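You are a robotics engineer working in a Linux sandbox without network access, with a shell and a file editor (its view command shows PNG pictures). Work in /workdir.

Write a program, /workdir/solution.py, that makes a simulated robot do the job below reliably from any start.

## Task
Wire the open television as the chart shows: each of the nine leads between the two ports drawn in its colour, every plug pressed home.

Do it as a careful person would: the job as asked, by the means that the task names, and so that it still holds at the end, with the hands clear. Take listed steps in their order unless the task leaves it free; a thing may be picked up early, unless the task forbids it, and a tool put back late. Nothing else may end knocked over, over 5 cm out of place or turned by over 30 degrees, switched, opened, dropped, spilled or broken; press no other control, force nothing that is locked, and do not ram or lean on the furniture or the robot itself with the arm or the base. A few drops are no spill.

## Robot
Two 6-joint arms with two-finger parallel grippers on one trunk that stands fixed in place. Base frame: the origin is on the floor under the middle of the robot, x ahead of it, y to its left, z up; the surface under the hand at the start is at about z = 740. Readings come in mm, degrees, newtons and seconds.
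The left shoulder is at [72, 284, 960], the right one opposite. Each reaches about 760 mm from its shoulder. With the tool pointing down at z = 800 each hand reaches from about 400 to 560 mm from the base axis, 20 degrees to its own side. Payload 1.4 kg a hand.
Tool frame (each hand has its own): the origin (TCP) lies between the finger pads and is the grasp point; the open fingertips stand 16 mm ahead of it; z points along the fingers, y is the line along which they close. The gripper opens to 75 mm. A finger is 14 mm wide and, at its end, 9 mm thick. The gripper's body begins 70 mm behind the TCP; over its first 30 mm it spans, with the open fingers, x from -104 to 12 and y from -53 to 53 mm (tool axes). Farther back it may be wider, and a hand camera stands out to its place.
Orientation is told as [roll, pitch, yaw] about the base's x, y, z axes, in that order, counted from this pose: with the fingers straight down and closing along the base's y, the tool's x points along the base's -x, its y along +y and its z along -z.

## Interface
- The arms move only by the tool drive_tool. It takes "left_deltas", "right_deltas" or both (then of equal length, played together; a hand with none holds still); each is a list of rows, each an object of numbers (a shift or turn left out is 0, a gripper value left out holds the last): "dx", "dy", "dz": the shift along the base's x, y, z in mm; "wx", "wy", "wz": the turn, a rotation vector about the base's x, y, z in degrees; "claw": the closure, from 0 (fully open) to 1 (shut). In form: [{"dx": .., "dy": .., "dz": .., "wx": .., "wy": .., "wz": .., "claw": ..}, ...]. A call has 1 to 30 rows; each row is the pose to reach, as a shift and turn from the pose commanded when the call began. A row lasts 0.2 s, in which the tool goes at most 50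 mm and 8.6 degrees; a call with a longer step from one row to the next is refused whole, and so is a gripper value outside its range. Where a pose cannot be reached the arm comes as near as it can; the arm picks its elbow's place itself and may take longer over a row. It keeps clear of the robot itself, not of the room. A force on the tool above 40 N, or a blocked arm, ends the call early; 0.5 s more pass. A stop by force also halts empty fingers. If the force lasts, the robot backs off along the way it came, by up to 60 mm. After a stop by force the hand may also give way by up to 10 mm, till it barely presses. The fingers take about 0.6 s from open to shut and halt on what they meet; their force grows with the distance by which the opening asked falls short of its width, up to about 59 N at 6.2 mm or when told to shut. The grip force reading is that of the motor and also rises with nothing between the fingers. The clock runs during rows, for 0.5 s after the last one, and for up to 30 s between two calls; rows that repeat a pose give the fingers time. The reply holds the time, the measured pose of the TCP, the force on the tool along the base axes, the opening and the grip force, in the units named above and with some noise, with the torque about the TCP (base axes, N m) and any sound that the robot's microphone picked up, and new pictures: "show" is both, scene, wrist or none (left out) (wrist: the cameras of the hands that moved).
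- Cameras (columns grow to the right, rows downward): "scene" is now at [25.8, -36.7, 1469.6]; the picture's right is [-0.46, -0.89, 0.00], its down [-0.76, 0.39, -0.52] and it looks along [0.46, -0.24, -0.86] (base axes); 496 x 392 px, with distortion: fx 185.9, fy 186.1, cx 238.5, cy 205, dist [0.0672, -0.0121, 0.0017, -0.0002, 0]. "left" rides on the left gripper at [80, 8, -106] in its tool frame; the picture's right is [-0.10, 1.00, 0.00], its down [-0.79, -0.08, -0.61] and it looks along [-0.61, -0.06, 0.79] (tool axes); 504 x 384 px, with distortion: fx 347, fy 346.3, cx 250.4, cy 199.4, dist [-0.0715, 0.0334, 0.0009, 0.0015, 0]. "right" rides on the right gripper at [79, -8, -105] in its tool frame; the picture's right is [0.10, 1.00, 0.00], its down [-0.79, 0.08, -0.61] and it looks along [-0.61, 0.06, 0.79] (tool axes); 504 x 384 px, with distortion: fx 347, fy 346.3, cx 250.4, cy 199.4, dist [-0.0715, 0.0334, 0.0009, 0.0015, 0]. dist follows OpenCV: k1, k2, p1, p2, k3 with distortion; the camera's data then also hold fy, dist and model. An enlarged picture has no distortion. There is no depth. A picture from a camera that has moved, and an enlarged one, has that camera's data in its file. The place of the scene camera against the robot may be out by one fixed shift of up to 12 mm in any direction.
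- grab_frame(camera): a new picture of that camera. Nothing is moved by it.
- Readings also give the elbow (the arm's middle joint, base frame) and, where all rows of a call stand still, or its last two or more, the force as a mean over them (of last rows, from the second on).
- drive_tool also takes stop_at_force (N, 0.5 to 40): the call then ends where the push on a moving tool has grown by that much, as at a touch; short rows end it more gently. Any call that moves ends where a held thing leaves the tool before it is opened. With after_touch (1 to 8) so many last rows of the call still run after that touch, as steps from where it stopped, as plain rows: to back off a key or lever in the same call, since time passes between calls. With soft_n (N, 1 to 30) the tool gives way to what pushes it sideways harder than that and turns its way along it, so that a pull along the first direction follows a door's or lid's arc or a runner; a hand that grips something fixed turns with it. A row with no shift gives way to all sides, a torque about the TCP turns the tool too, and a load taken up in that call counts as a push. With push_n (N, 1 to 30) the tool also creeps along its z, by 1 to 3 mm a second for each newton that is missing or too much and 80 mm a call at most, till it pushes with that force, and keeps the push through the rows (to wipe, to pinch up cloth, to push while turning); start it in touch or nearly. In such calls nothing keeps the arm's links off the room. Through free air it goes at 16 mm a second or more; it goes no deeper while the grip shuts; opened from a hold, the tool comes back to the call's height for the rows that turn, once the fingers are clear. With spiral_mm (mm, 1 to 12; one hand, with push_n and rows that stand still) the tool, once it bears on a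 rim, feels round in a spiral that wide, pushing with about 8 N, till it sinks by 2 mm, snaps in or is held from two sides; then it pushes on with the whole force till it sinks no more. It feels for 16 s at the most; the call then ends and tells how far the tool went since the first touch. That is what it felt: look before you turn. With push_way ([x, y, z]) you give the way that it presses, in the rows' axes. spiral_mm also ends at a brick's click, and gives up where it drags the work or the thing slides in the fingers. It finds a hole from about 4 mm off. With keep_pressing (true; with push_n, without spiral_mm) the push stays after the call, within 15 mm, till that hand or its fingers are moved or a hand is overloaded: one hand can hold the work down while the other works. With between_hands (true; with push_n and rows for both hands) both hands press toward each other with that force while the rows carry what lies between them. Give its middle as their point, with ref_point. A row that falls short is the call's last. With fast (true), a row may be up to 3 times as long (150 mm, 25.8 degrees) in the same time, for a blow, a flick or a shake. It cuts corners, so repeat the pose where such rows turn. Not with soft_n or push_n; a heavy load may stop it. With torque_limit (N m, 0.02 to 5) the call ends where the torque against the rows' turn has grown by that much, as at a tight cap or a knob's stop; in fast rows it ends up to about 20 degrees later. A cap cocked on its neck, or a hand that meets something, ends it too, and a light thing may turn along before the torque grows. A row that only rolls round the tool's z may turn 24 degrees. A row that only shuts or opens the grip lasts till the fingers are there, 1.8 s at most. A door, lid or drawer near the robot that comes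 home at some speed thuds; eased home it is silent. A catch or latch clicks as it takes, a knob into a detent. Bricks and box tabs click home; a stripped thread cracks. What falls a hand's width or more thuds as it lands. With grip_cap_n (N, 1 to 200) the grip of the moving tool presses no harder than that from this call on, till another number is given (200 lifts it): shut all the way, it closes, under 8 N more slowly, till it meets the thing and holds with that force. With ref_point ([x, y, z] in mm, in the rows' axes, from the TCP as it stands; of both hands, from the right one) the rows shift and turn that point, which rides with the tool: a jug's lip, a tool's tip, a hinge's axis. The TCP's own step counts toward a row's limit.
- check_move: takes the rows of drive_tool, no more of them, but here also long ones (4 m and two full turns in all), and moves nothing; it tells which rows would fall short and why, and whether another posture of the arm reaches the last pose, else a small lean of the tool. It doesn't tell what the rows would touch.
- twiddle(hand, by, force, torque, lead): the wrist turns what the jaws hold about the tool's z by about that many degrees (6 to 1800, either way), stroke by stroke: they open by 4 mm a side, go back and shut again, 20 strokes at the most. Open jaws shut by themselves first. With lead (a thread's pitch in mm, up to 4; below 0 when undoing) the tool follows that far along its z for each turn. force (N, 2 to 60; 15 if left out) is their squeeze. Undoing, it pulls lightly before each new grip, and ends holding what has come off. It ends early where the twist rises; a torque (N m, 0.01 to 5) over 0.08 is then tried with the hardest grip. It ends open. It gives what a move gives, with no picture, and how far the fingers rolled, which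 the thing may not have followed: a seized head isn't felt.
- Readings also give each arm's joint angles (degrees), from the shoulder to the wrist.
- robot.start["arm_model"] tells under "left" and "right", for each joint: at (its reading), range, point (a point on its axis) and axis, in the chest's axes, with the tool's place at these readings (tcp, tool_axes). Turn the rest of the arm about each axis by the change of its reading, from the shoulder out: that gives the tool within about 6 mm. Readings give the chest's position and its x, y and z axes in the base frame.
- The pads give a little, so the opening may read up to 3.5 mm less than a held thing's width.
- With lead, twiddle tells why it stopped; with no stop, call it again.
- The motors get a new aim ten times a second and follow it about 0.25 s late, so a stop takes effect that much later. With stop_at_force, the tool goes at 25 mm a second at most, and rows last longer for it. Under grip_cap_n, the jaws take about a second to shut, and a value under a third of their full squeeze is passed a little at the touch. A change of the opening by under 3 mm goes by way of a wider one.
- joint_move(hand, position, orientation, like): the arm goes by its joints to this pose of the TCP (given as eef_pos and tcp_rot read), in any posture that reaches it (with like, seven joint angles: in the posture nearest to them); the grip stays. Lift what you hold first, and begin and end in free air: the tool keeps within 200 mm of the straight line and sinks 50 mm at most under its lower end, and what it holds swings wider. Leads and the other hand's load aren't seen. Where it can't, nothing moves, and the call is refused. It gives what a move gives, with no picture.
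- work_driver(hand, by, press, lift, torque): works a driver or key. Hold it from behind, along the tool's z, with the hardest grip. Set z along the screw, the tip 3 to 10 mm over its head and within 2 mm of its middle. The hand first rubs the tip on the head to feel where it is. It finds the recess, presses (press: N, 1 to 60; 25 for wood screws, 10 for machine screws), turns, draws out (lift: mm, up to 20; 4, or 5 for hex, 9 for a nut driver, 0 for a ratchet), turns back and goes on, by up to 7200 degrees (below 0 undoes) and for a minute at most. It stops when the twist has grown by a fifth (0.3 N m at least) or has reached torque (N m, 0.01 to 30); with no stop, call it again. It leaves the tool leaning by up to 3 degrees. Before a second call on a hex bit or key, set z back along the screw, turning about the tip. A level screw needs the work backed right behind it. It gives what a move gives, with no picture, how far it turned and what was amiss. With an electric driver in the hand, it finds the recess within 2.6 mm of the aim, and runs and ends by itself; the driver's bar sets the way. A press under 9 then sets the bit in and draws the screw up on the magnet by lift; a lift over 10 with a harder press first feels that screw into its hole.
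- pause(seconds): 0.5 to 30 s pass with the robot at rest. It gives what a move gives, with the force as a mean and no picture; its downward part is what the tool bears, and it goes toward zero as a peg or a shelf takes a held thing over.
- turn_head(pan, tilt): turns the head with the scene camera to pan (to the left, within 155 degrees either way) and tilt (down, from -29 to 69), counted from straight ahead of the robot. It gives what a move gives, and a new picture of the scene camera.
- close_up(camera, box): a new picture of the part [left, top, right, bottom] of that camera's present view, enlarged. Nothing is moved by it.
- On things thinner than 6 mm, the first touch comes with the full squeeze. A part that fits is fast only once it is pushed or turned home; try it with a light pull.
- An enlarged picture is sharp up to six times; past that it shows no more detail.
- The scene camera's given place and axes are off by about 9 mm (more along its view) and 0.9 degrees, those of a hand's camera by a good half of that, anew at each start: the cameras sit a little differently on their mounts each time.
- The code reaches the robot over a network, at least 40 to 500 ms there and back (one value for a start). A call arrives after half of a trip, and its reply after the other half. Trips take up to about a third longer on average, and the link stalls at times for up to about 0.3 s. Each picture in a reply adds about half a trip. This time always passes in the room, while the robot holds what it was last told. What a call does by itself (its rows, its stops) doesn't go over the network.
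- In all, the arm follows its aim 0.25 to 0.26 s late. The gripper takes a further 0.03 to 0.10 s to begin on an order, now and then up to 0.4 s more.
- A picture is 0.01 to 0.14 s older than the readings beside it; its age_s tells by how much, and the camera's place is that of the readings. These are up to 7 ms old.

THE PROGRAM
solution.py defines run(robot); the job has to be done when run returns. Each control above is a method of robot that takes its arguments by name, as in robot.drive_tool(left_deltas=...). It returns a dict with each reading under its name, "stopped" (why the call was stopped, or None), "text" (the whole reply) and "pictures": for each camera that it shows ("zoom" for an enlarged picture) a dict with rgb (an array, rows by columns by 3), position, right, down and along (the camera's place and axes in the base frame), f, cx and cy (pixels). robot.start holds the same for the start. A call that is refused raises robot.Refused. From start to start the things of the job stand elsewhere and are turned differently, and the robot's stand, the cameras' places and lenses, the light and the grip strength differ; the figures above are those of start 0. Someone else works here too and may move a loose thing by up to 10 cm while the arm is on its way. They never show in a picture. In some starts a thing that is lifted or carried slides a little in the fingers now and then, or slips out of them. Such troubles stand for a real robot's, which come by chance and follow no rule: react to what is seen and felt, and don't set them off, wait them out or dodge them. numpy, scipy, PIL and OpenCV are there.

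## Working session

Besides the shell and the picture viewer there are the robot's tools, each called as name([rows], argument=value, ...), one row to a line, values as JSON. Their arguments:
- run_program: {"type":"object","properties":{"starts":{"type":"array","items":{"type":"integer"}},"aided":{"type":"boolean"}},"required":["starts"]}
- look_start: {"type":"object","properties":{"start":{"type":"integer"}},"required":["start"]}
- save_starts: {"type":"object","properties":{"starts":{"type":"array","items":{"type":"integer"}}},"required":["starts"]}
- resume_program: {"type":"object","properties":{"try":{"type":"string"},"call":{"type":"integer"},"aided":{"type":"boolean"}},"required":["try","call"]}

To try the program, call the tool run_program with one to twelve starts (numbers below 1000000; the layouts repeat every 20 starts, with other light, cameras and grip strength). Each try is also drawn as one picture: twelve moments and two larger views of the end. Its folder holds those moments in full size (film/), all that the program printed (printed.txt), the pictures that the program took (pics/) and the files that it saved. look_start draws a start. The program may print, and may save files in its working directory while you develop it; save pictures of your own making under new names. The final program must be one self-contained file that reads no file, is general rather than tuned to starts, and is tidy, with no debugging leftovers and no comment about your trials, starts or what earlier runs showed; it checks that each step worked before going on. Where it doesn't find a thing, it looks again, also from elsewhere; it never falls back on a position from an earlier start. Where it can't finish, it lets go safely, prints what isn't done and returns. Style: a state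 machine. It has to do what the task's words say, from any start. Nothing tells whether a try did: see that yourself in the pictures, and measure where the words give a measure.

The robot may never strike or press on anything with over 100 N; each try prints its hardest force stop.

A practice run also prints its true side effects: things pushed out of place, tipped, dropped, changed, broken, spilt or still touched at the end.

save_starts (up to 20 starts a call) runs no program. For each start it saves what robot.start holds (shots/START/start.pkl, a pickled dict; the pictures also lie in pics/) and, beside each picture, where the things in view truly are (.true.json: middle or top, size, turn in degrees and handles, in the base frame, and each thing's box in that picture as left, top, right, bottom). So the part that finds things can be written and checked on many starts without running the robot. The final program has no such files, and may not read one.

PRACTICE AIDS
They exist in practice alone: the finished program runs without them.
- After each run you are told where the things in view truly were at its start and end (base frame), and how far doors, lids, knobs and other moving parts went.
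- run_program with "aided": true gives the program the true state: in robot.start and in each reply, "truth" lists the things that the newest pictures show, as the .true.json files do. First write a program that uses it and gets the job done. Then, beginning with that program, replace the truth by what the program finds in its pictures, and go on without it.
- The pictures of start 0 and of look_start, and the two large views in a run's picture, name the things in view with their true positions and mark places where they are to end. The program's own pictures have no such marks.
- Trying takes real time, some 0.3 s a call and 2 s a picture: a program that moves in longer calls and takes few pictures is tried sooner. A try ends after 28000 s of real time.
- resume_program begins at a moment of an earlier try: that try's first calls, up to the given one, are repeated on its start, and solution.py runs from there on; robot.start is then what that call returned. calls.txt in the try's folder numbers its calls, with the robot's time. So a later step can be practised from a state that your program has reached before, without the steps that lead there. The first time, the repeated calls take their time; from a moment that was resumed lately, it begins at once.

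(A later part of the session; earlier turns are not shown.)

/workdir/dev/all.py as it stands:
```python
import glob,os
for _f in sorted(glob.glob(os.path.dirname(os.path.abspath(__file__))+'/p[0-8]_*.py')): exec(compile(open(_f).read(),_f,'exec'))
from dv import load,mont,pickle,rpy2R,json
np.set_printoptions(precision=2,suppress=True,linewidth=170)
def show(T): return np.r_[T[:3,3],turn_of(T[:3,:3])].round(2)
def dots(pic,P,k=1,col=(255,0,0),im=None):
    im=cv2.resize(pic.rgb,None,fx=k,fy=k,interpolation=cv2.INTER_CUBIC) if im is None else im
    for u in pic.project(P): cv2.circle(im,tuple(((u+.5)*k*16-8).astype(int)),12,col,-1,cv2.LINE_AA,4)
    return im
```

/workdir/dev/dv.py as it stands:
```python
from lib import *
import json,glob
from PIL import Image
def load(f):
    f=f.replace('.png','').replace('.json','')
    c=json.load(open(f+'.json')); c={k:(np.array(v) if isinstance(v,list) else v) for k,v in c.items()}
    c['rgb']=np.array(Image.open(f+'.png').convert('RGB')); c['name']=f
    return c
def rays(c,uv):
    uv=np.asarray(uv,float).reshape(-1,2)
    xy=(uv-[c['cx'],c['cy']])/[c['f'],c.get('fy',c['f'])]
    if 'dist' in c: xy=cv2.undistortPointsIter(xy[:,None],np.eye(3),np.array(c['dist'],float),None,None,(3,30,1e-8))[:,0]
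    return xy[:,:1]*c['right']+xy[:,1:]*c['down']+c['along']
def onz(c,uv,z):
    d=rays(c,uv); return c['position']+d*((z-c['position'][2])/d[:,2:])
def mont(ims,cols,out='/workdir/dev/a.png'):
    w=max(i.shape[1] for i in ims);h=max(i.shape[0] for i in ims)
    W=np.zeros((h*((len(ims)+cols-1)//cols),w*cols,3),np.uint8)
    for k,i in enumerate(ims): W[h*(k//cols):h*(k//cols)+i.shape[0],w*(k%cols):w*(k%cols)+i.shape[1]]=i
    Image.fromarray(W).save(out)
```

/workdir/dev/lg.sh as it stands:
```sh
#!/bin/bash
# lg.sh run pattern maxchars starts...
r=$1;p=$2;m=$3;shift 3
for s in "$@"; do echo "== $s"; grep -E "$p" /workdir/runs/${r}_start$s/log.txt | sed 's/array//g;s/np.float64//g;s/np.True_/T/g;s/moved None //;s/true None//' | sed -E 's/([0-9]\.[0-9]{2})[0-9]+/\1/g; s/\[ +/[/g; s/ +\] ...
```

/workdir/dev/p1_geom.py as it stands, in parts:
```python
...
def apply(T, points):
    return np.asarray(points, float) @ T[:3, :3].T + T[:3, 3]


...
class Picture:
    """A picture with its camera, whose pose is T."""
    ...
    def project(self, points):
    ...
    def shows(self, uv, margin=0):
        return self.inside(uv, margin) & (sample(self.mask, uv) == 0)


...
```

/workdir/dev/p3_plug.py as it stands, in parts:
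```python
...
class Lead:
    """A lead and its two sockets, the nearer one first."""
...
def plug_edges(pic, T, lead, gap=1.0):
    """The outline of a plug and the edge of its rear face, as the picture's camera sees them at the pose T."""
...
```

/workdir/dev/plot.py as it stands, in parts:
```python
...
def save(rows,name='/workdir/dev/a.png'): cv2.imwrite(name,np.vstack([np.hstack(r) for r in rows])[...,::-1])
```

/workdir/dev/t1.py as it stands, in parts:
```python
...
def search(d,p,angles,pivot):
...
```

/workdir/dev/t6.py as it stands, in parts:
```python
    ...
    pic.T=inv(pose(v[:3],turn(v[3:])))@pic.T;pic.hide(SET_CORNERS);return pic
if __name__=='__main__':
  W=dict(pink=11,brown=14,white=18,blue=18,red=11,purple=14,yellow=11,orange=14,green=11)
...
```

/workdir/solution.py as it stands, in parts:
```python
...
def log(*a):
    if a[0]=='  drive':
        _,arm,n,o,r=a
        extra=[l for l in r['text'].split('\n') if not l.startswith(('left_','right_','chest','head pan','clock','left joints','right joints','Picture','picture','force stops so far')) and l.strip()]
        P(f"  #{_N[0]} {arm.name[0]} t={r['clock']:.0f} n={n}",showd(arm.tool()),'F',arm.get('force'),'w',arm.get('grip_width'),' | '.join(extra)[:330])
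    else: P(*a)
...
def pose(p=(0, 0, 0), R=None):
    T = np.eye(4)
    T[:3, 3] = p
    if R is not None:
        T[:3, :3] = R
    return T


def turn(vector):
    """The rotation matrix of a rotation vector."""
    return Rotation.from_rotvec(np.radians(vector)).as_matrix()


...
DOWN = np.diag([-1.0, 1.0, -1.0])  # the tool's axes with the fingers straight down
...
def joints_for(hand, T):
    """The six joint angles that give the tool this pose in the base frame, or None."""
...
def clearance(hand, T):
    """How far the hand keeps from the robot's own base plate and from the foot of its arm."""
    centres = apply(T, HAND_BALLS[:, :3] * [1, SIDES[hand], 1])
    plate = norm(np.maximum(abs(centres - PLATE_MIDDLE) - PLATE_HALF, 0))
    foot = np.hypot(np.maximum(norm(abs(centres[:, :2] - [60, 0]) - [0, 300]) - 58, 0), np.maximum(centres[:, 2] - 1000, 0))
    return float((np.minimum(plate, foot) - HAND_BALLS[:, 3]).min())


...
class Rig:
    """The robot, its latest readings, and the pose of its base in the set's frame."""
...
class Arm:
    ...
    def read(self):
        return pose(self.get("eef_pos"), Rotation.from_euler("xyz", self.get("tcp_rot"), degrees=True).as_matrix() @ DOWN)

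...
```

```bash
cd /workdir/dev; grep -h "would meet" /workdir/runs/052_start*/log.txt | cut -c1-330 | head -30; grep -l "would meet" /workdir/runs/*/log.txt | wc -l; ls /workdir/runs/052_start64 | head -20; head -c 1500 /workdir/runs/052_start64/calls.txt
```

```text
  #464 r t=936 n=30 [ -47.1 -228.   221.9   42.4   11.8 -108.6] F [1.7 0.2 0.8] w 59.7 right hand out of reach, approached as far as the arm can: row 17 (row 17: the arm would meet the robot's body; short by 3.0 mm and 3.0 degrees)
  #473 r t=955 n=30 [ -49.4 -224.6  216.6   39.6   12.9 -108. ] F [ 0.3 -1.8  2.7] w 59.8 right hand out of reach, approached as far as the arm can: row 17 (row 17: the arm would meet the robot's body; short by 5.0 mm and 6.0 degrees)
  #411 l t=879 n=5 [133.  101.1   4.8   0.5 -39.9   0. ] F [ 1.3  1.3 15.5] w 1.8 left hand out of reach, approached as far as the arm can: row 2 (row 2: the arm would meet the robot's body; short by 16.0 mm and 3.0 degrees)
  #414 l t=881 n=9 [133.5  96.8   5.   -0.4 -40.2   0.1] F [ 1.9 -0.7 13.2] w 18.6 left hand out of reach, approached as far as the arm can: row 1 (row 1: the arm would meet the robot's body; short by 13.0 mm and 0.0 degrees)
  #417 l t=884 n=9 [133.9  91.7   4.9  -1.6 -40.1   0. ] F [ 3.5 -2.  10.7] w 35.2 left hand out of reach, approached as far as the arm can: row 1 (row 1: the arm would meet the robot's body; short by 13.0 mm and 1.0 degrees)
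  #420 l t=886 n=9 [133.3  88.7   4.2  -2.5 -40.3  -0.2] F [ 3.  -1.9 11.7] w 52.0 left hand out of reach, approached as far as the arm can: row 1 (row 1: the arm would meet the robot's body; short by 13.0 mm and 0.0 degrees)
  #423 l t=889 n=9 [133.1  82.2   5.8  -4.  -39.9  -0.3] F [ 3.3 -4.4 11.9] w 68.6 left hand out of reach, approached as far as the arm can: row 1 (row 1: the arm would meet the robot's body; short by 13.0 mm and 1.0 degrees)
  #426 l t=891 n=9 [132.4  79.9   6.5  -4.5 -40.   -1. ] F [ 2.1 -4.5 10.9] w 74.4 left hand out of reach, approached as far as the arm can: row 1 (row 1: the arm would meet the robot's body; short by 14.0 mm and 0.0 degrees)
  #429 l t=894 n=9 [132.4  79.9   6.5  -4.5 -40.1  -1. ] F [ 2.4 -3.8 10.6] w 74.4 left hand out of reach, approached as far as the arm can: row 1 (row 1: the arm would meet the robot's body; short by 14.0 mm and 0.0 degrees)
  #432 l t=896 n=9 [132.4  79.9   6.5  -4.4 -40.1  -1. ] F [ 1.9 -5.  10.6] w 74.4 left hand out of reach, approached as far as the arm can: row 1 (row 1: the arm would meet the robot's body; short by 13.0 mm and 0.0 degrees)
  #435 l t=898 n=9 [132.4  79.9   6.4  -4.4 -40.1  -1. ] F [ 2.1 -4.2 11.3] w 74.4 left hand out of reach, approached as far as the arm can: row 1 (row 1: the arm would meet the robot's body; short by 13.0 mm and 0.0 degrees)
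  #376 l t=815 n=5 [107.2 176.9  21.6   0.2 -22.7  -0.9] F [-1.1 -0.3 22.3] w 16.7 left hand out of reach, approached as far as the arm can: row 3 (row 3: the arm would meet the robot's body; short by 4.0 mm and 1.0 degrees)
  #445 l t=930 n=5 [113.   99.3  20.3   0.9 -31.8  -0.6] F [-1.1  0.6 16.4] w 16.7 left hand out of reach, approached as far as the arm can: row 1 (row 1: the arm would meet the robot's body; short by 9.0 mm and 2.0 degrees)
  #182 l t=429 n=9 [ 67.9 -68.8 101.9   0.8  -1.5 -89.8] F [-0.2  0.2 -1.3] w 49.5 left hand out of reach, approached as far as the arm can: row 8 (row 8: the arm would meet the other arm; short by 11.0 mm and 1.0 degrees)
  #195 l t=461 n=8 [ 66.  -68.   94.9   1.1  -1.  -90.3] F [-1.   2.6 -0.1] w 49.8 left hand out of reach, approached as far as the arm can: row 7 (row 7: the arm would meet the other arm; short by 10.0 mm and 1.0 degrees)
  #208 l t=494 n=8 [ 66.4 -69.4  90.3   1.5  -0.2 -90.1] F [-0.8  2.9 -0.3] w 49.8 left hand out of reach, approached as far as the arm can: row 8 (row 8: the arm would meet the other arm; short by 18.0 mm and 2.0 degrees)
  #210 l t=496 n=12 [ 65.9 -66.2  87.    2.4  -0.5 -90.4] F [ 0.9 -0.9 -0.4] w 35.6 left hand out of reach, approached as far as the arm can: row 1 (row 1: the arm would meet the other arm; short by 11.0 mm and 1.0 degrees)
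  #223 l t=529 n=8 [ 66.2 -69.6  86.8   1.7   0.3 -90. ] F [-0.7  2.4 -0.4] w 50.0 left hand out of reach, approached as far as the arm can: row 8 (row 8: the arm would meet the other arm; short by 14.0 mm and 1.0 degrees)
  #225 l t=531 n=12 [ 66.7 -64.8  83.5   2.4  -0.1 -90.3] F [-0.5  2.  -0.6] w 36.0 left hand out of reach, approached as far as the arm can: row 1 (row 1: the arm would meet the other arm; short by 11.0 mm and 1.0 degrees)
  #281 l t=627 n=7 [ 61.3 282.   24.9   0.6 -45.5  -0.2] F [-2.1  1.  12.9] w 12.8 left hand out of reach, approached as far as the arm can: row 4 (row 4: the arm would meet the robot's body; short by 11.0 mm and 2.0 degrees)
  #327 l t=708 n=13 [ 63.9 283.7  31.4   0.1 -32.6  -0.4] F [ 3.4 -0.8 -0.2] w 12.6 left hand out of reach, approached as far as the arm can: row 3 (row 3: the arm would meet the robot's body; short by 2.0 mm and 4.0 degrees)
  #329 l t=709 n=12 [ 63.2 283.8  30.4   0.1 -32.5  -0.4] F [ 1.7  0.9 -0.4] w 12.6 left hand out of reach, approached as far as the arm can: row 1 (row 1: the arm would meet the robot's body; short by 4.0 mm and 2.0 degrees)
  #330 l t=710 n=4 [ 61.5 284.5  29.    0.2 -32.3  -0.4] F [-0.4  0.3 -0.2] w 12.6 left hand out of reach, approached as far as the arm can: row 2 (row 2: the arm would meet the robot's body; short by 8.0 mm and 1.0 degrees)
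  #331 l t=711 n=7 [ 61.5 284.5  29.    0.2 -32.3  -0.4] F [-0.6  0.5 -0.2] w 12.6 left hand out of reach, approached as far as the arm can: row 1 (row 1: the arm would meet the robot's body; short by 25.0 mm and 2.0 degrees)
  #403 l t=880 n=5 [118.7  97.   21.7  -0.1 -30.2  -0.3] F [ 0.5 -0.4 15.6] w 16.8 left hand out of reach, approached as far as the arm can: row 1 (row 1: the arm would meet the robot's body; short by 10.0 mm and 2.0 degrees)
27
calls.txt
film
film.png
k0047lying.pkl
k0050lying.pkl
k0052lying.pkl
k0062held.pkl
k0071close.pkl
k0074close.pkl
k0077close.pkl
k0079close.pkl
k0082close.pkl
k0086held.pkl
k0093held.pkl
k0096held.pkl
k0096slot.pkl
k0107held.pkl
k0114close.pkl
k0117close.pkl
k0119close.pkl
1 3.8 s drive_tool
2 6.5 s drive_tool
3 9.6 s drive_tool
4 11.1 s turn_head
5 12.2 s grab_frame
6 13.1 s close_up
7 14.5 s turn_head
8 15.6 s close_up
9 41.5 s drive_tool
10 41.7 s grab_frame
11 44.8 s drive_tool
12 45.0 s grab_frame
13 48.5 s drive_tool
14 52.3 s drive_tool
15 55.2 s drive_tool
16 57.4 s drive_tool
17 59.5 s drive_tool
18 61.0 s drive_tool
19 62.6 s drive_tool
20 65.2 s drive_tool
21 67.9 s drive_tool
22 69.1 s turn_head
23 70.2 s close_up
24 84.7 s drive_tool
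25 85.0 s grab_frame
26 88.0 s drive_tool
27 88.2 s grab_frame
28 91.7 s drive_tool
29 95.4 s drive_tool
30 98.6 s drive_tool
31 99.9 s drive_tool
32 101.3 s drive_tool
33 102.6 s drive_tool
34 103.8 s drive_tool
35 105.3 s drive_tool
36 107.9 s drive_tool
37 110.7 s drive_tool
38 111.9 s turn_head
39 112.9 s close_up
40 128.1 s turn_head
41 129.2 s close_up
42 131.0 s turn_head
43 132.1 s close_up
44 138.2 s drive_tool
45 138.4 s grab_frame
46 141.8 s drive_tool
47 142.0 s close_up
48 146.7 s drive_tool
49 149.6 s drive_tool
50 149.8 s close_up
51 153.1 s drive_tool
52 153.3 s close_up
53 157.0 s drive_tool
54 157.9 s drive_tool
55 161.1 s drive_tool
56 162.1 s drive_tool
57 165.2 s drive_tool
58 166.3 s drive_tool
59 170.4 s drive_tool
60 173.8 s drive_tool
61 174.0 s grab_frame
62 174.5 s close_up
63 178.3 s drive_tool
64 182.9 s drive_tool
65 189.2 s drive_tool
66 189.4 s grab_frame
67 192.0 s drive_tool
68 192.3 s grab_frame
69 195.3 s drive_tool
70 198.3 s drive_tool
71 198.5 s close_up
72 202.9 
```

```bash
cd /workdir/dev; cat fake.py; cat > q1.py <<'E'
import sys,re,glob
exec(open('../solution.py').read().split('_call=Rig.call')[0])
def parse(l):
    return np.array([float(v) for v in re.search(r'\[([^\]]*)\]',l)[1].split()])
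for s in (60,64,67,71,77,78,63,65,73,79,69):
    L=open(f'/workdir/runs/052_start{s}/log.txt').read().split('\n')
    b=parse([l for l in L if l.startswith('base')][0]);S=pose(b[:3],turn(b[3:]))
    last=-9;mx=[]
    for l in L:
        m=re.match(r'  #(\d+) (\w)',l)
        if not m: continue
        v=parse(l);T=S@pose(v[:3],turn(v[3:])@DOWN);hand='left' if m[2]=='l' else 'right'
        q=joints_for(hand,T)
        if "robot's body" in l:
            if int(m[1])>last+4: print(s,m[1],hand,T[:3,3].round(),q.round(),round(clearance(hand,T)),l[-45:])
            last=int(m[1])
        elif q is not None and hand=='left': mx.append(q)
    mx=np.array(mx);print('   range',mx.min(0).round(),mx.max(0).round())
E
python q1.py
```

```text
from all import *
import all as A
A.log=lambda *a:None
PAIRS=dict(pink=(14,17),blue=(13,16),purple=(12,15),white=(10,9),orange=(8,11),brown=(3,7),red=(2,6),yellow=(1,5),green=(0,4))
LAY=pickle.load(open('layouts.pkl','rb'))
STRAIGHT=[0,2,3,4,5,7,9,11,12,13,14,17,18,19]
class FR: pass
def fake(S):
    rig=FR();rig.base=inv(S);arms=[]
    for n in ('left','right'):
        a=Arm.__new__(Arm);a.rig,a.name,a.shift,a.tilt,a.held=rig,n,np.zeros(3),np.eye(3),None;arms.append(a)
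    return arms
60 464 right [ 196. -238. 1007.] [-40. -46. 140.  86.  53.  72.] -20 obot's body; short by 3.0 mm and 3.0 degrees)
60 473 right [ 194. -235. 1001.] [-36. -46. 140.  85.  55.  75.] -21 obot's body; short by 5.0 mm and 6.0 degrees)
   range [ -76.  -29.   56.  -32.   12. -118.] [ 58.  57. 151.  82. 107.  55.]
64 411 left [379.  61. 800.] [ 45.  25. 124.   1. 118.  38.] 57 bot's body; short by 16.0 mm and 3.0 degrees)
   range [-72. -31.  56. -44.  11. -81.] [ 58.  52. 150.  83. 118.  41.]
67 376 left [332. 136. 802.] [ 34.  16. 131.  16. 105.  40.] 35 obot's body; short by 4.0 mm and 1.0 degrees)
67 445 left [351.  61. 802.] [ 46.  25. 120.  16. 116.  50.] 37 obot's body; short by 9.0 mm and 2.0 degrees)
   range [-73. -40.  40. -22.  45. -72.] [ 60.  65. 150.  81. 118.  66.]
71 281 left [363. 231. 799.] [ 18.   8. 159. -31. 103.  13.] 38 bot's body; short by 11.0 mm and 2.0 degrees)
   range [-74. -27.  23. -46.  16. -76.] [ 55.  76. 167.  78. 122.  46.]
77 327 left [305. 276. 810.] [  8.  -8. 159.  -4.  96.  11.] -5 obot's body; short by 2.0 mm and 4.0 degrees)
   range [-72. -37.  62. -54.  30. -74.] [ 54.  50. 166.  81. 111.  43.]
78 403 left [367. 150. 807.] [ 30.  15. 133.   6. 106.  30.] 55 bot's body; short by 10.0 mm and 2.0 degrees)
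   range [ -71.  -49.   64.  -63.   12. -107.] [ 53.  48. 162.  81. 108.  43.]
   range [ -74.  -29.   55.  -49.   18. -109.] [ 52.  47. 166.  79. 103.  36.]
   range [-74. -33.  47. -30.  25. -81.] [ 50.  58. 158.  80. 111.  43.]
   range [-77. -35.  57. -10.  35. -88.] [ 61.  48. 159.  84. 108.  47.]
   range [ -78.  -28.   67.  -21.   15. -111.] [ 55.  45. 163.  85. 109.  54.]
   range [-75. -30.  47.   0.  53. -75.] [ 65.  58. 149.  83. 110.  52.]
```

```bash
cd /workdir/dev; awk '/STATE stand brown/{f=1} f{print; n++} n>34{exit}' /workdir/runs/052_start69/log.txt | sed -E 's/([0-9]\.[0-9]{2})[0-9]+/\1/g; s/\[ +/[/g; s/ +\]/]/g' | tr -s ' ' | cut -c1-170; grep -h "^angle" /workdir/runs/052_start*/log.txt | sort | uniq -c | tr '\n' ' '
```

```text
STATE stand brown 407.9
 #175 r t=411 n=13 [75.7 -154.3 248.2 17. 9.9 -88.2] F [0.1 0.1 -0.8] w 9.5 
sight right 20 [-4.8 -1.2 -1.1 1. 0.2 0.2] 0.96
 held 177 a -89.38 grip [19.7 0.1 14.9] moved [3.1 0.3 -0.4] sh 0.88 tilt 72.08 true 74
 #178 r t=415 n=12 [74.7 -154.5 213.9 11.3 11.2 -90.1] F [-0.1 0.2 0.2] w 9.5 
 #179 r t=420 n=20 [74.6 -240. 79. 22.7 22.2 -88.5] F [-0.1 -0.1 0.8] w 9.5 
 truth standing [([274.0, -78.0, 782.0], -169.0, 16), ([283.0, -231.0, 860.0], -178.0, 62)]
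STATE take brown 420.0
angle -15
 #180 l t=426 n=26 [95.8 45.8 147.4 1.6 1.4 -89.1] F [1.2 -1. 0.3] w 49.5 
sight left 20 [10.4 3.1 -2.4 0.2 3.6 -1.5] 0.8
 #182 l t=429 n=9 [67.9 -68.8 101.9 0.8 -1.5 -89.8] F [-0.2 0.2 -1.3] w 49.5 left hand out of reach, approached as far as the arm can: row 8 (row 8: the arm would meet th
SETBACK take a pose was out of reach
STATE recover brown 428.7
 #184 l t=430 n=1 [68.1 -69.5 100.5 0.9 -1.6 -89.8] F [1. -1.5 1.2] w 66.6 
 #185 l t=433 n=9 [66.9 -69.6 240.9 -5.7 -21.8 -88.1] F [1.7 -2.7 1.8] w 66.6 
STATE resume brown 432.6
 #186 l t=439 n=28 [-92.6 611.2 205.3 2.1 3.3 -0.] F [1.4 1.4 1.1] w 66.6 
 #187 r t=442 n=12 [75.3 -240.3 286.6 49.2 5.5 -78.6] F [-0.5 1. -1.8] w 9.5 
STATE stand brown 442.0
 #188 r t=444 n=6 [75.1 -154.6 249.9 17.5 10. -89.3] F [1. -0.6 0.5] w 9.5 
sight right 20 [1.4 1.2 -0.5 -0. -0.5 0.4] 0.95
 held 190 a -89.59 grip [19.6 0.2 15.1] moved [0.2 0. 0.1] sh 0.88 tilt 72.62 true 73
 #191 r t=448 n=12 [74.5 -154.4 214.9 11.4 11.3 -90.1] F [-0.5 0.1 -0.6] w 9.5 
 #192 r t=453 n=20 [75.2 -240.3 78.9 23.2 22.9 -88.6] F [-2.2 1.3 -0.1] w 9.5 
 truth standing [([272.0, -83.0, 782.0], -166.0, 23), ([283.0, -233.0, 859.0], -178.0, 61)]
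STATE take brown 452.7
angle -15
 #193 l t=459 n=27 [93.5 45.8 143.7 2.3 2. -90.] F [-4.1 5.3 -1.5] w 49.8 
sight left 20 [0.2 0. 0.6 0.1 0.3 0.1] 0.86
 #195 l t=461 n=8 [66. -68. 94.9 1.1 -1. -90.3] F [-1. 2.6 -0.1] w 49.8 left hand out of reach, approached as far as the arm can: row 7 (row 7: the arm would meet the oth
SETBACK take a pose was out of reach
STATE recover brown 461.4
 #197 l t=462 n=1 [66. -68.3 95. 1.1 -1. -90.4] F [0. 1.8 -0.4] w 66.3 
 #198 l t=465 n=9 [66.1 -70.2 236.7 -3.7 -16.4 -89.4] F [-2.2 3.5 -2.] w 66.3 
      1 angle -12       4 angle -15       4 angle -3       4 angle -6       1 angle 0       9 angle 12       2 angle 15      47 angle 18       1 angle 21       3 angle 3       6 angle 6       8 angle 9 
```

```bash
cd /workdir/dev; W=110 ./lg.sh 052 "drag|drawn|cable" 1300 60 65 73 77
```

```text
== 60
drawn 0.0;cable -4 1.0; drag -46.0 [1.3 0.2 9.9] [-0.8 0.3 3.7]; drag -40.7 [26. 0.8 10.1] [4. 1. 3.6]; drag -14.8 [30.1 1.2 10.1] [4.7 0.1 4.9]; drag -2.2 [32.3 0.8 10.2] [4.9 -0.1 4.4];drawn 12.0;cable -3 1.0; drag -34.0 [1.6 -0.4 10.9] [0.1 0.2 6.9]; drag -30.3 [27.9 0.1 11.4] [3.8 0. 4.7]; drag -6.0 [33.6 0.2 11.1] [5.1 0.9 5.1]; drag -0.3 [33.9 0.3 11.1] [3.7 0.8 4.7];drawn 31.5;cable -3 1.0; drag -14.5 [2.1 0. 11.] [-1.7 0.1 4.8]; drag -13.5 [15.6 -0.7 11.1] [3.4 1.3 6.2]; drag -11.6 [27.2 -0.5 11.2] [3.6 0.1 5.3]; drag -5.6 [32.8 -0.1 11.3] [3.6 -0.2 3.4]; drag -2.1 [34.9 0.1 11.3] [5.6 0.3 3.3];drawn 34.5;cable -3 1.0; drag -11.5 [1.6 -0.5 11.2] [-0.9 0.2 1.8]; drag -10.7 [12.3 -0.3 11.] [2. -0.9 5.9]; drag -9.7 [22. -0.9 11.3] [3. 0.5 5.7]; drag -8.2 [30.2 -0.8 11.6] [4.3 0.7 5.3]; drag -4.4 [34.6 -0.3 11.2] [4.2 1.8 5.6]; drag 0.7 [33.9 -0.4 11.2] [4.9 1.1 4.];drawn 37.49;cable -3 1.0; drag -8.51 [0.9 -0.2 10.9] [-2.4 0.1 1.8]; drag -7.91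 [8.8 0.1 11.1] [1.6 0.1 6.3]; drag -7.31 [16.1 0.5 11.4] [4.2 -0.4 6.7]; drag -6.41 [22.5 -0.4 11.3] [3.4 0.3 7.8]; drag -5.61 [28.1 -0.3 11.1] [3.7 -0.5 7.2]; drag -4.61 [32.7 -0.4 11.3] [3.7 -0.2 7.];drawn 37.49;

== 65
drawn 0.0;cable 5 1.0; drag -46.0 [1.1 0.2 10.4] [1.1 -0.9 4.6]; drag -41.75 [26.9 -0.7 10.] [4.9 0.5 4.6]; drag -15.34 [30.4 -1.4 10.2] [3.8 0.1 5.4]; drag -1.91 [32.4 -1.3 10.3] [3.3 -0.5 6.1];drawn 13.82;cable 5 1.0; drag -32.18 [-0.4 0.2 10.7] [-1. 0.5 3.9]; drag -28.5 [26. 0.2 10.3] [3.4 -0.1 5.6]; drag -6.12 [32.1 -0.9 10.4] [3.7 0.3 4.9]; drag -1.8 [33.9 -0.8 10.5] [4.2 -1.7 4.6];drawn 22.94;cable 6 1.0; drag -23.06 [0.1 0.2 10.7] [-2.9 0.4 5.1]; drag -20.35 [20.5 -0.5 10.7] [4.1 0.7 5.3]; drag -10.72 [31.2 -0.9 10.1] [4.1 0.3 4.3]; drag -0.71 [31.9 -0.6 10.4] [4. 0.6 5.8];drawn 30.4;cable 6 1.0; drag -15.6 [2.1 -0.2 10.8] [-1. 0.6 6.]; drag -13.68 [15.8 -0.8 10.5] [-0.6 0. 6.1]; drag -12.18 [28. -1.4 10.4] [3.5 0.1 5.1]; drag -4.55 [32.5 -1.3 10.4] [4.5 -0.2 7.2]; drag -3.64 [36.2 -1.2 10.4] [4.3 0.3 5.2]; drag -0.44 [36.6 -1.5 10.3] [4.8 -0.3 3.3];drawn 38.23;

== 73
drawn 0.0;cable -9 1.0; drag -46.0 [2.6 -0.9 10.] [-1.2 0.9 5.4]; drag -42.4 [29. -0.9 11.3] [3.3 1.1 6.4]; drag -20.01 [36.6 -2.1 11.4] [4.6 0.2 6.8]; drag -5.51 [42.1 -2.5 11.8] [4.6 0.8 7.3]; drag -2.11 [44.2 -2.1 11.8] [5.1 0.7 7.9];drawn 24.21;cable -6 1.0; drag -21.79 [0.9 -0.5 11.2] [-0.7 0.5 8.1]; drag -20.12 [21. -2. 12.] [4.2 0.4 6.3]; drag -16.92 [37.9 -2.5 12.7] [4.4 1.4 8.7]; drag -4.33 [42.2 -3.1 12.8] [3.3 0.6 7.6]; drag -3.93 [46.2 -3.2 12.9] [5. 1. 8.6]; drag -1.73 [47.9 -3.5 13.] [4.4 0.9 8.1];drawn 34.99;cable -7 1.0; drag -11.01 [0. -0.4 11.4] [1.2 0.6 7.5]; drag -10.32 [10.3 -0.8 11.9] [2.8 -0.9 8.1]; drag -9.42 [19.7 -1.4 12.2] [3.5 0.4 8.9]; drag -8.13 [27.9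 -1.9 12.6] [3.4 0.6 8.6]; drag -6.83 [34.7 -2. 12.8] [3.8 1.2 9.8]; drag -5.93 [40.6 -2.3 13.] [3.8 0.4 9.6];drawn 34.99;cable -7 1.0; drag -11.01 [-0.2 -0.4 11.1] [-1.8 0.2 7.9]; drag -10.41 [10.2 -0.5 11.5] [2.7 -0.7 9.]; drag -9.32 [19.5 -1.1 11.8] [2.6 -0.1 9.5]; drag -8.02 [27.6 -1.5 12.6] [4.2 0.6 7.8]; drag -6.72 [34.3 -1.7 12.9] [4.4 0. 8.6]; drag -5.63 [39.9 -2.2 13.] [3.6 1. 9.5];drawn 34.99;cable -8 1.0; drag -11.01 [1.2 -0.4 11.4] [-1.7 1.2 6.7]; drag -10.12 [11.3 -0.9 11.7] [3.3 0.5 8.1]; drag -9.21 [20.5 -1. 11.9] [2. 0.6 8.3]; drag -8.02 [28.5 -1.4 12.7] [3.6 0. 7.3]; drag -6.22 [34.7 -1.

== 77
drawn 0.0;cable 2 1.0; drag -46.0 [0.3 0.1 10.8] [-1.3 0.1 6.6]; drag -42.77 [27. 1. 11.] [3.7 0. 5.7]; drag -17.36 [31.6 1.9 11.4] [2.7 1. 7.8]; drag -3.12 [34.7 1.8 11.6] [3.1 0.7 7.8]; drag -2.93 [37.6 2. 11.4] [4.4 1. 10.3];drawn 24.03;cable 3 1.0; drag -21.97 [0.9 -0.4 10.7] [-1.4 -0.5 6.9]; drag -20.02 [21. 0.1 11.] [3.7 0.6 6.9]; drag -17.1 [38. 1. 11.3] [4.7 2.2 7.2]; drag -2.58 [40.7 -0.3 11.4] [3.7 0.7 9.2];drawn 35.98;cable 3 1.0; drag -10.02 [-0.2 0.3 10.9] [0.6 0.1 6.5]; drag -9.08 [8.9 0.3 11.] [2.3 0.6 8.8]; drag -8.37 [17.2 0.7 11.] [3. 0.5 8.4]; drag -6.97 [24.2 1.2 11.2] [4.2 2.3 8.]; drag -6.08 [30.2 1.7 11.2] [3.6 1.2 8.1]; drag -5.25 [35.5 1.6 11.3] [4.9 1.7 9.8];drawn 35.98;cable 2 1.0; drag -10.02 [1.1 0.2 10.7] [1.2 -0.4 7.6]; drag -9.38 [10.5 0.2 10.9] [3.1 0.5 8.2]; drag -8.37 [18.8 0.5 10.9] [2.4 1.2 8.7]; drag -7.46 [26.3 1. 10.9] [4.3 1.6 9.3]; drag -6.16 [32.4 1.3 11.1] [5. 1.1 8.8]; drag -5.24 [37.7 1.3 11.3] [4.7 2.6 9.1];drawn 35.98;cable 3 1.0; drag -10.02 [1. -0.5 10.7] [-0.1 -0.5 7.]; drag -9.17 [10.2 -0.7 10.3] [2.3 -0.6 8.1]; drag -8.35 [18.5 -0.8 10.8] [3.7 1.2 6.5]; drag -7.35 [25.9 -0.3 10.7] [4.8 1.3 7.4]; drag -6.03 [31.9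 -0.2 10.7] [3.6 1.5 8.]; drag -5.43 [37.3 0.1 10.9] [4.4 1. 8.3];drawn 35.98;
```

```bash
cd /workdir/runs/052_start73; ls pics | head -30; python - <<'E'
from PIL import Image
import glob
fs=sorted(glob.glob('pics/*.png')+glob.glob('pics/*.jpg'))[:8]
ims=[Image.open(f).convert('RGB') for f in fs]
print([(f,i.size) for f,i in zip(fs,ims)])
W=Image.new('RGB',(1512,784))
for k,i in enumerate(ims[:1]+ims[3:8]): W.paste(i.resize((504,392)),(k%3*504,k//3*392))
W.save('/workdir/dev/a.png')
E
```

```text
000_left.json
000_left.png
000_right.json
000_right.png
000_scene.json
000_scene.png
005_scene.json
005_scene.png
006_scene.json
006_scene.png
007_zoom.json
007_zoom.png
008_scene.json
008_scene.png
009_zoom.json
009_zoom.png
012_right.json
012_right.png
014_right.json
014_right.png
029_scene.json
029_scene.png
030_zoom.json
030_zoom.png
033_right.json
033_right.png
035_right.json
035_right.png
052_scene.json
052_scene.png
[('pics/000_left.png', (504, 384)), ('pics/000_right.png', (504, 384)), ('pics/000_scene.png', (496, 392)), ('pics/005_scene.png', (496, 392)), ('pics/006_scene.png', (496, 392)), ('pics/007_zoom.png', (496, 388)), ('pics/008_scene.png', (496, 392)), ('pics/009_zoom.png', (496, 388))]
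```

View /workdir/dev/a.png

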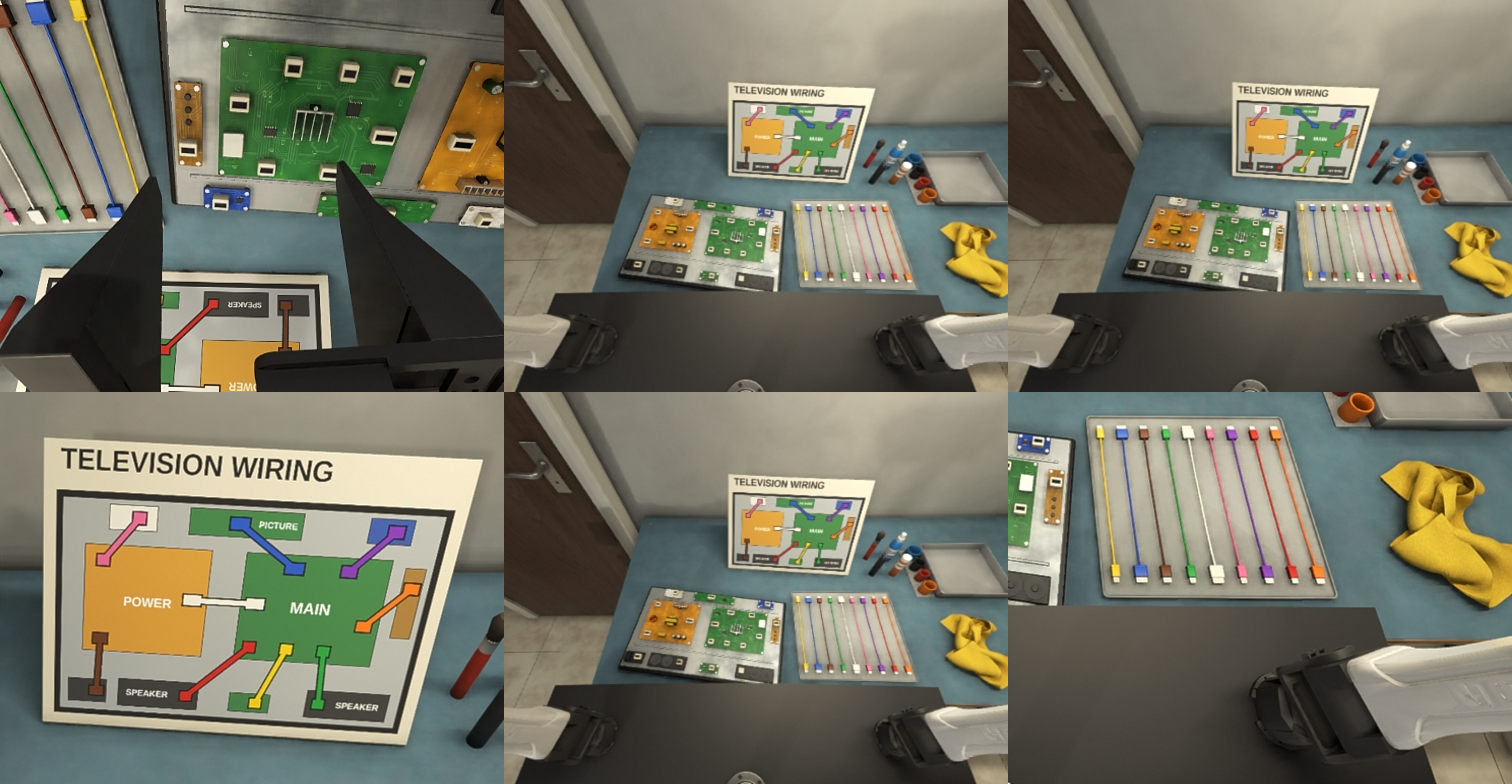

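```bash
cd /workdir/dev; cat ho.py; cat all.py; cat > q2.py <<'E'
import glob,re,sys
for d in sorted(glob.glob(f'/workdir/runs/{sys.argv[1]}_start*')):
    s=d.split('start')[-1];cur=[];st=None
    for l in open(d+'/log.txt'):
        if l.startswith('STATE'): cur=[];st=l.split()[1:3]
        b=l.strip()
        if b.startswith('close'):
            m=re.match(r'close (\d+).*moved \[([^\]]*)\] sh (\S+)',b);cur.append(f"{m[1]}:{','.join(str(round(float(v))) for v in m[2].split())} {m[3]}")
        if b.startswith('meeting'): cur.append(re.sub(r'\.0|\. | +',' ',b[8:]))
        if b.startswith('SETBACK') and st[0] in sys.argv[2:]: print(s,*st,' | '.join(cur),b[-22:])
E
python q2.py 052 hand_over give take
```

```text
import glob,re,sys
for d in sorted(glob.glob(f'/workdir/runs/{sys.argv[1]}_start*')):
    s=d.split('start')[-1];o=[];pk=None;prev=None
    for l in open(d+'/log.txt'):
        if l.startswith('STATE'):
            _,st,col,t=l.split()
            if prev=='hand_over': o.append(f"{col[:3]} {pk} a{a:.0f} {'ok' if st=='insert' else 'X '+why}")
            prev=st
        if l.startswith('picked'): pk=round(float(l.split()[-1]))
        m=re.match(r'  held \d+ a (\S+)',l)
        if m: a=float(m[1])
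        if l.startswith('SETBACK'): why=l[18:].strip()[-28:]
    print(s,' | '.join(o))
import glob,os
for _f in sorted(glob.glob(os.path.dirname(os.path.abspath(__file__))+'/p[0-8]_*.py')): exec(compile(open(_f).read(),_f,'exec'))
from dv import load,mont,pickle,rpy2R,json
np.set_printoptions(precision=2,suppress=True,linewidth=170)
def show(T): return np.r_[T[:3,3],turn_of(T[:3,:3])].round(2)
def dots(pic,P,k=1,col=(255,0,0),im=None):
    im=cv2.resize(pic.rgb,None,fx=k,fy=k,interpolation=cv2.INTER_CUBIC) if im is None else im
    for u in pic.project(P): cv2.circle(im,tuple(((u+.5)*k*16-8).astype(int)),12,col,-1,cv2.LINE_AA,4)
    return im
60 give pink [-60 -55  0 -15 125  80  7.] s plug is out of reach
60 give pink [-60 -55  15 -15 100  80  7.] | 311:0,-16,20,0,0,0 0.0 n't where it should be
60 give pink [-60 -55  15 -15 125  80  7.] | 322:7,-3,10,0,0,0 0.31 n't where it should be
60 give pink [-75 -25  30  15 100  80  7.] | 333:4,3,12,-2,0,-1 0.68 | 335:0,1,-1,-2,0,-1 0.61 s plug is out of reach
60 give pink [-60 -45  0 -15 150  80  7.] | 346:-6,5,6,0,0,0 0.58 | 349:2,1,0,-5,0,-2 0.63 s plug is out of reach
60 hand_over white [-60 -35  0 -15 100  80  7.] | 543:5,-6,-11,2,0,-2 0.52 | 545:2,0,-1,-2,0,1 0.37 | 547:0,2,0,0,0,0 0.41 | 549:-1,-2,0,-1,0,1 0.33 n't where it should be
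63 give brown [-45 -35  0 -15 150  80  7.] | 240:14,3,-3,0,0,0 0.37 | 242:1,-1,-2,1,0,0 0.42 | 244:2,-2,-3,2,0,1 0.4 | 246:-1,-1,1,0,0,0 0.37 gers missed its tongue
63 hand_over purple [-90 -55  0  0 100  80  7.] | 687:-2,-4,0,0,0,0 0.76 | 690:0,0,0,-1,0,0 0.77 | 693:0,0,1,0,0,0 0.72 | 696:0,4,-1,0,0,0 0.69 SETBACK hand_over pop
63 take blue 770:-20,3,4,-1,36,32 0.31 n't where it should be
63 take blue 787:-20,3,4,-8,32,25 0.23 n't where it should be
63 take blue 804:-21,1,4,-4,32,36 0.27 n't where it should be
63 take blue 821:-27,2,5,-10,24,30 0.28 n't where it should be
63 take blue 838:-24,1,5,-3,24,37 0.3 n't where it should be
63 take blue 855:-24,1,5,-4,23,38 0.35 n't where it should be
65 take pink  nd doesn't see the set
65 take blue 442:-23,-13,4,17,4,18 0.39 n't where it should be
67 take white 325:20,-1,-4,-2,25,-11 0.59 | 328:-8,-2,1,2,-14,12 0.76 | 331:4,1,-2,-3,16,1 0.43 | 333:-2,-2,0,2,-8,-2 0.59 | 335:-2,-1,0,-1,1,13 0.38 n't where it should be
67 give white [-75 -25  0  0 100  80  7.] | 454:11,-2,4,0,0,0 0.62  now the measured one)
69 take brown   pose was out of reach
69 take brown   pose was out of reach
69 take brown   pose was out of reach
71 give brown [-60 -25  0  0 125  80  7.] | 290:0,-1,8,-2,0,-1 0.75  now the measured one)
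73 hand_over pink [-60 -35  15  0 125  80  7.] | 170:8,2,-4,1,0,-1 0.54 | 172:0,0,2,0,0,0 0.58 | 174:0,-1,1,-1,0,0 0.54 | 176:0,0,1,0,0,0 0.59 ingers missed its plug
73 give yellow [-60 -25  0 -15 100  80  7.] | 928:15,-6,1,0,0,0 0.69 | 930:0,0,-1,1,0,0 0.6 | 932:-1,1,1,-3,0,-1 0.62 | 934:0,0,1,0,0,0 0.53 gers missed its tongue
77 give brown [-60 -25  0  0 150  80  7.] | 340:20,1,1,1,0,0 0.58 | 342:-5,-1,-1,-3,0,-2 0.67 | 345:-1,1,0,1,0,0 0.49 | 348:0,-1,-1,1,0,0 0.47 gers missed its tongue
77 give brown [-45  -35  0  -15  100  80  6.8] | 360:18,1,-2,-1,0,0 0.67 | 362:-4,0,0,-1,0,-1 0.69 | 364:-1,1,0,0,0,0 0.61 | 367:-1,0,0,0,0,0 0.64 gers missed its tongue
77 hand_over white [-75 -25  0  0 125  80  7.] | 504:-8,-5,13,-3,0,2 0.46 | 506:-1,0,-2,2,0,-2 0.16 n't where it should be
77 hand_over white [-75  -25  0  0  100  80  6.6] | 638:-3,-7,6,0,0,0 0.5 | 640:1,2,-1,1,0,-1 0.39 | 642:0,-1,0,0,0,0 0.26 n't where it should be
77 give red [-60 -25  0  0 125  80  7.] | 982:1,-4,9,-2,0,-1 0.72 | 985:-1,-1,-1,0,0,0 0.81 | 987:0,0,0,0,0,0 0.77 | 990:0,-1,0,0,0,0 0.78 gers missed its tongue
77 give red [-60 -25  0  0 100  80  7.]  pose was out of reach
78 hand_over pink [-60 -55  15 -15 125  80  7.] | 117:-11,-7,0,-4,0,4 0.35 n't where it should be
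78 hand_over white [-75 -55  0  15 125  80  7.] | 431:0,-6,4,1,0,-1 0.46 | 433:-2,0,-3,0,0,0 0.33 n't where it should be
78 hand_over white [-45 -55  0 -30 100  80  7.] | 444:5,-4,-4,2,0,-2 0.55 | 446:0,1,0,0,0,0 0.41 | 448:-1,-1,-2,0,0,0 0.44 | 451:-1,0,-2,0,0,0 0.42 ingers missed its plug
78 hand_over white [-60 -55  0 -15 125  80  7.] | 463:5,-5,-4,1,0,-1 0.52 | 465:-4,1,-5,0,0,0 0.54 | 468:2,0,2,0,0,0 0.53 | 470:-1,0,-2,0,0,0 0.4 ingers missed its plug
78 hand_over white [-75 -55  0  15 125  80  7.] | 482:9,-4,-3,1,0,-1 0.51 | 484:0,0,0,0,0,0 0.46 | 486:0,1,-1,-2,0,2 0.32 n't where it should be
79 take red 533:6,9,-2,-2,-3,-1 0.68 | 535:1,-1,0,0,-6,0 0.57 | 537:0,-1,0,2,-7,5 0.47 | 539:7,1,-4,2,1,-4 0.55 ingers missed its plug
79 take red 557:-9,4,2,-4,-12,-2 0.62 | 559:7,0,-3,0,-4,2 0.54 | 561:-1,-1,0,5,-12,-5 0.37 n't where it should be
79 take red 720:-25,23,5,-8,-38,-34 0.42 | 723:10,28,-5,-6,3,21 0.41 n't where it should be
79 take red 740:-17,8,3,10,-12,10 0.46 | 742:0,3,0,-4,-9,-2 0.42 | 744:6,1,-4,2,-6,17 0.35 n't where it should be
79 take red 761:-17,18,3,-14,-10,-9 0.48 | 763:6,0,-2,-3,-7,-2 0.42 n't where it should be
```

```bash
cd /workdir/dev; cat > kv.py <<'E'
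# kv.py RUN s:n ... -> a.png with fit outline
import sys,glob
from all import *
def loadk(run,s,n,tag=''):
    f=sorted(glob.glob(f'/workdir/runs/{run}_start{s}/k{int(n):04d}{tag}*.pkl'))[0];k=pickle.load(open(f,'rb'))
    rgb=cv2.imdecode(k['jpg'],1)
    pic=Picture(dict(rgb=rgb,position=k['T'][:3,3],right=k['T'][:3,0],down=k['T'][:3,1],along=k['T'][:3,2],f=k['f'][0],fy=k['f'][1],cx=k['c'][0],cy=k['c'][1]))
    pic.mask=cv2.imdecode(k['mask'],0)
    lead=Lead(k['col'],[0,1]);lead.width=k['w']
    return k,pic,lead
def sheet(ims,cols=4,w=378,h=288,out='a.png'):
    S=np.zeros(((len(ims)+cols-1)//cols*h,cols*w,3),np.uint8)
    for i,(im,t) in enumerate(ims):
        im=cv2.resize(im,(w,h),interpolation=cv2.INTER_AREA);cv2.putText(im,t,(4,16),0,.5,(255,255,0),1,cv2.LINE_AA);S[i//cols*h:i//cols*h+h,i%cols*w:i%cols*w+w]=im
    cv2.imwrite(out,S[...,::-1])
def draw(pic,T,lead,col=(255,0,0),im=None):
    im=pic.rgb.copy() if im is None else im
    uv=pic.project(apply(T,plug_edges(pic,T,lead)[:,:3]))
    for u,ok in zip(uv,pic.shows(uv)): cv2.circle(im,tuple((u*16).astype(int)),26,col if ok else (0,255,255),-1,cv2.LINE_AA,4)
    return im
if __name__=='__main__':
    ims=[]
    for a in sys.argv[2:]:
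        s,n,*tag=a.split(':');k,pic,lead=loadk(sys.argv[1],s,n,*tag)
        T=k['guess'] if k['tag']=='slot' else k['P']
        ims.append((draw(pic,T,lead),f"{a} {k['tag']} {k['share']:.2f}"))
    sheet(ims)
E
python kv.py 052 60:543 60:549 77:504 77:506 78:117 78:433 78:451 78:470 73:176 73:934 77:990 63:246
```

```text
(no output)
```

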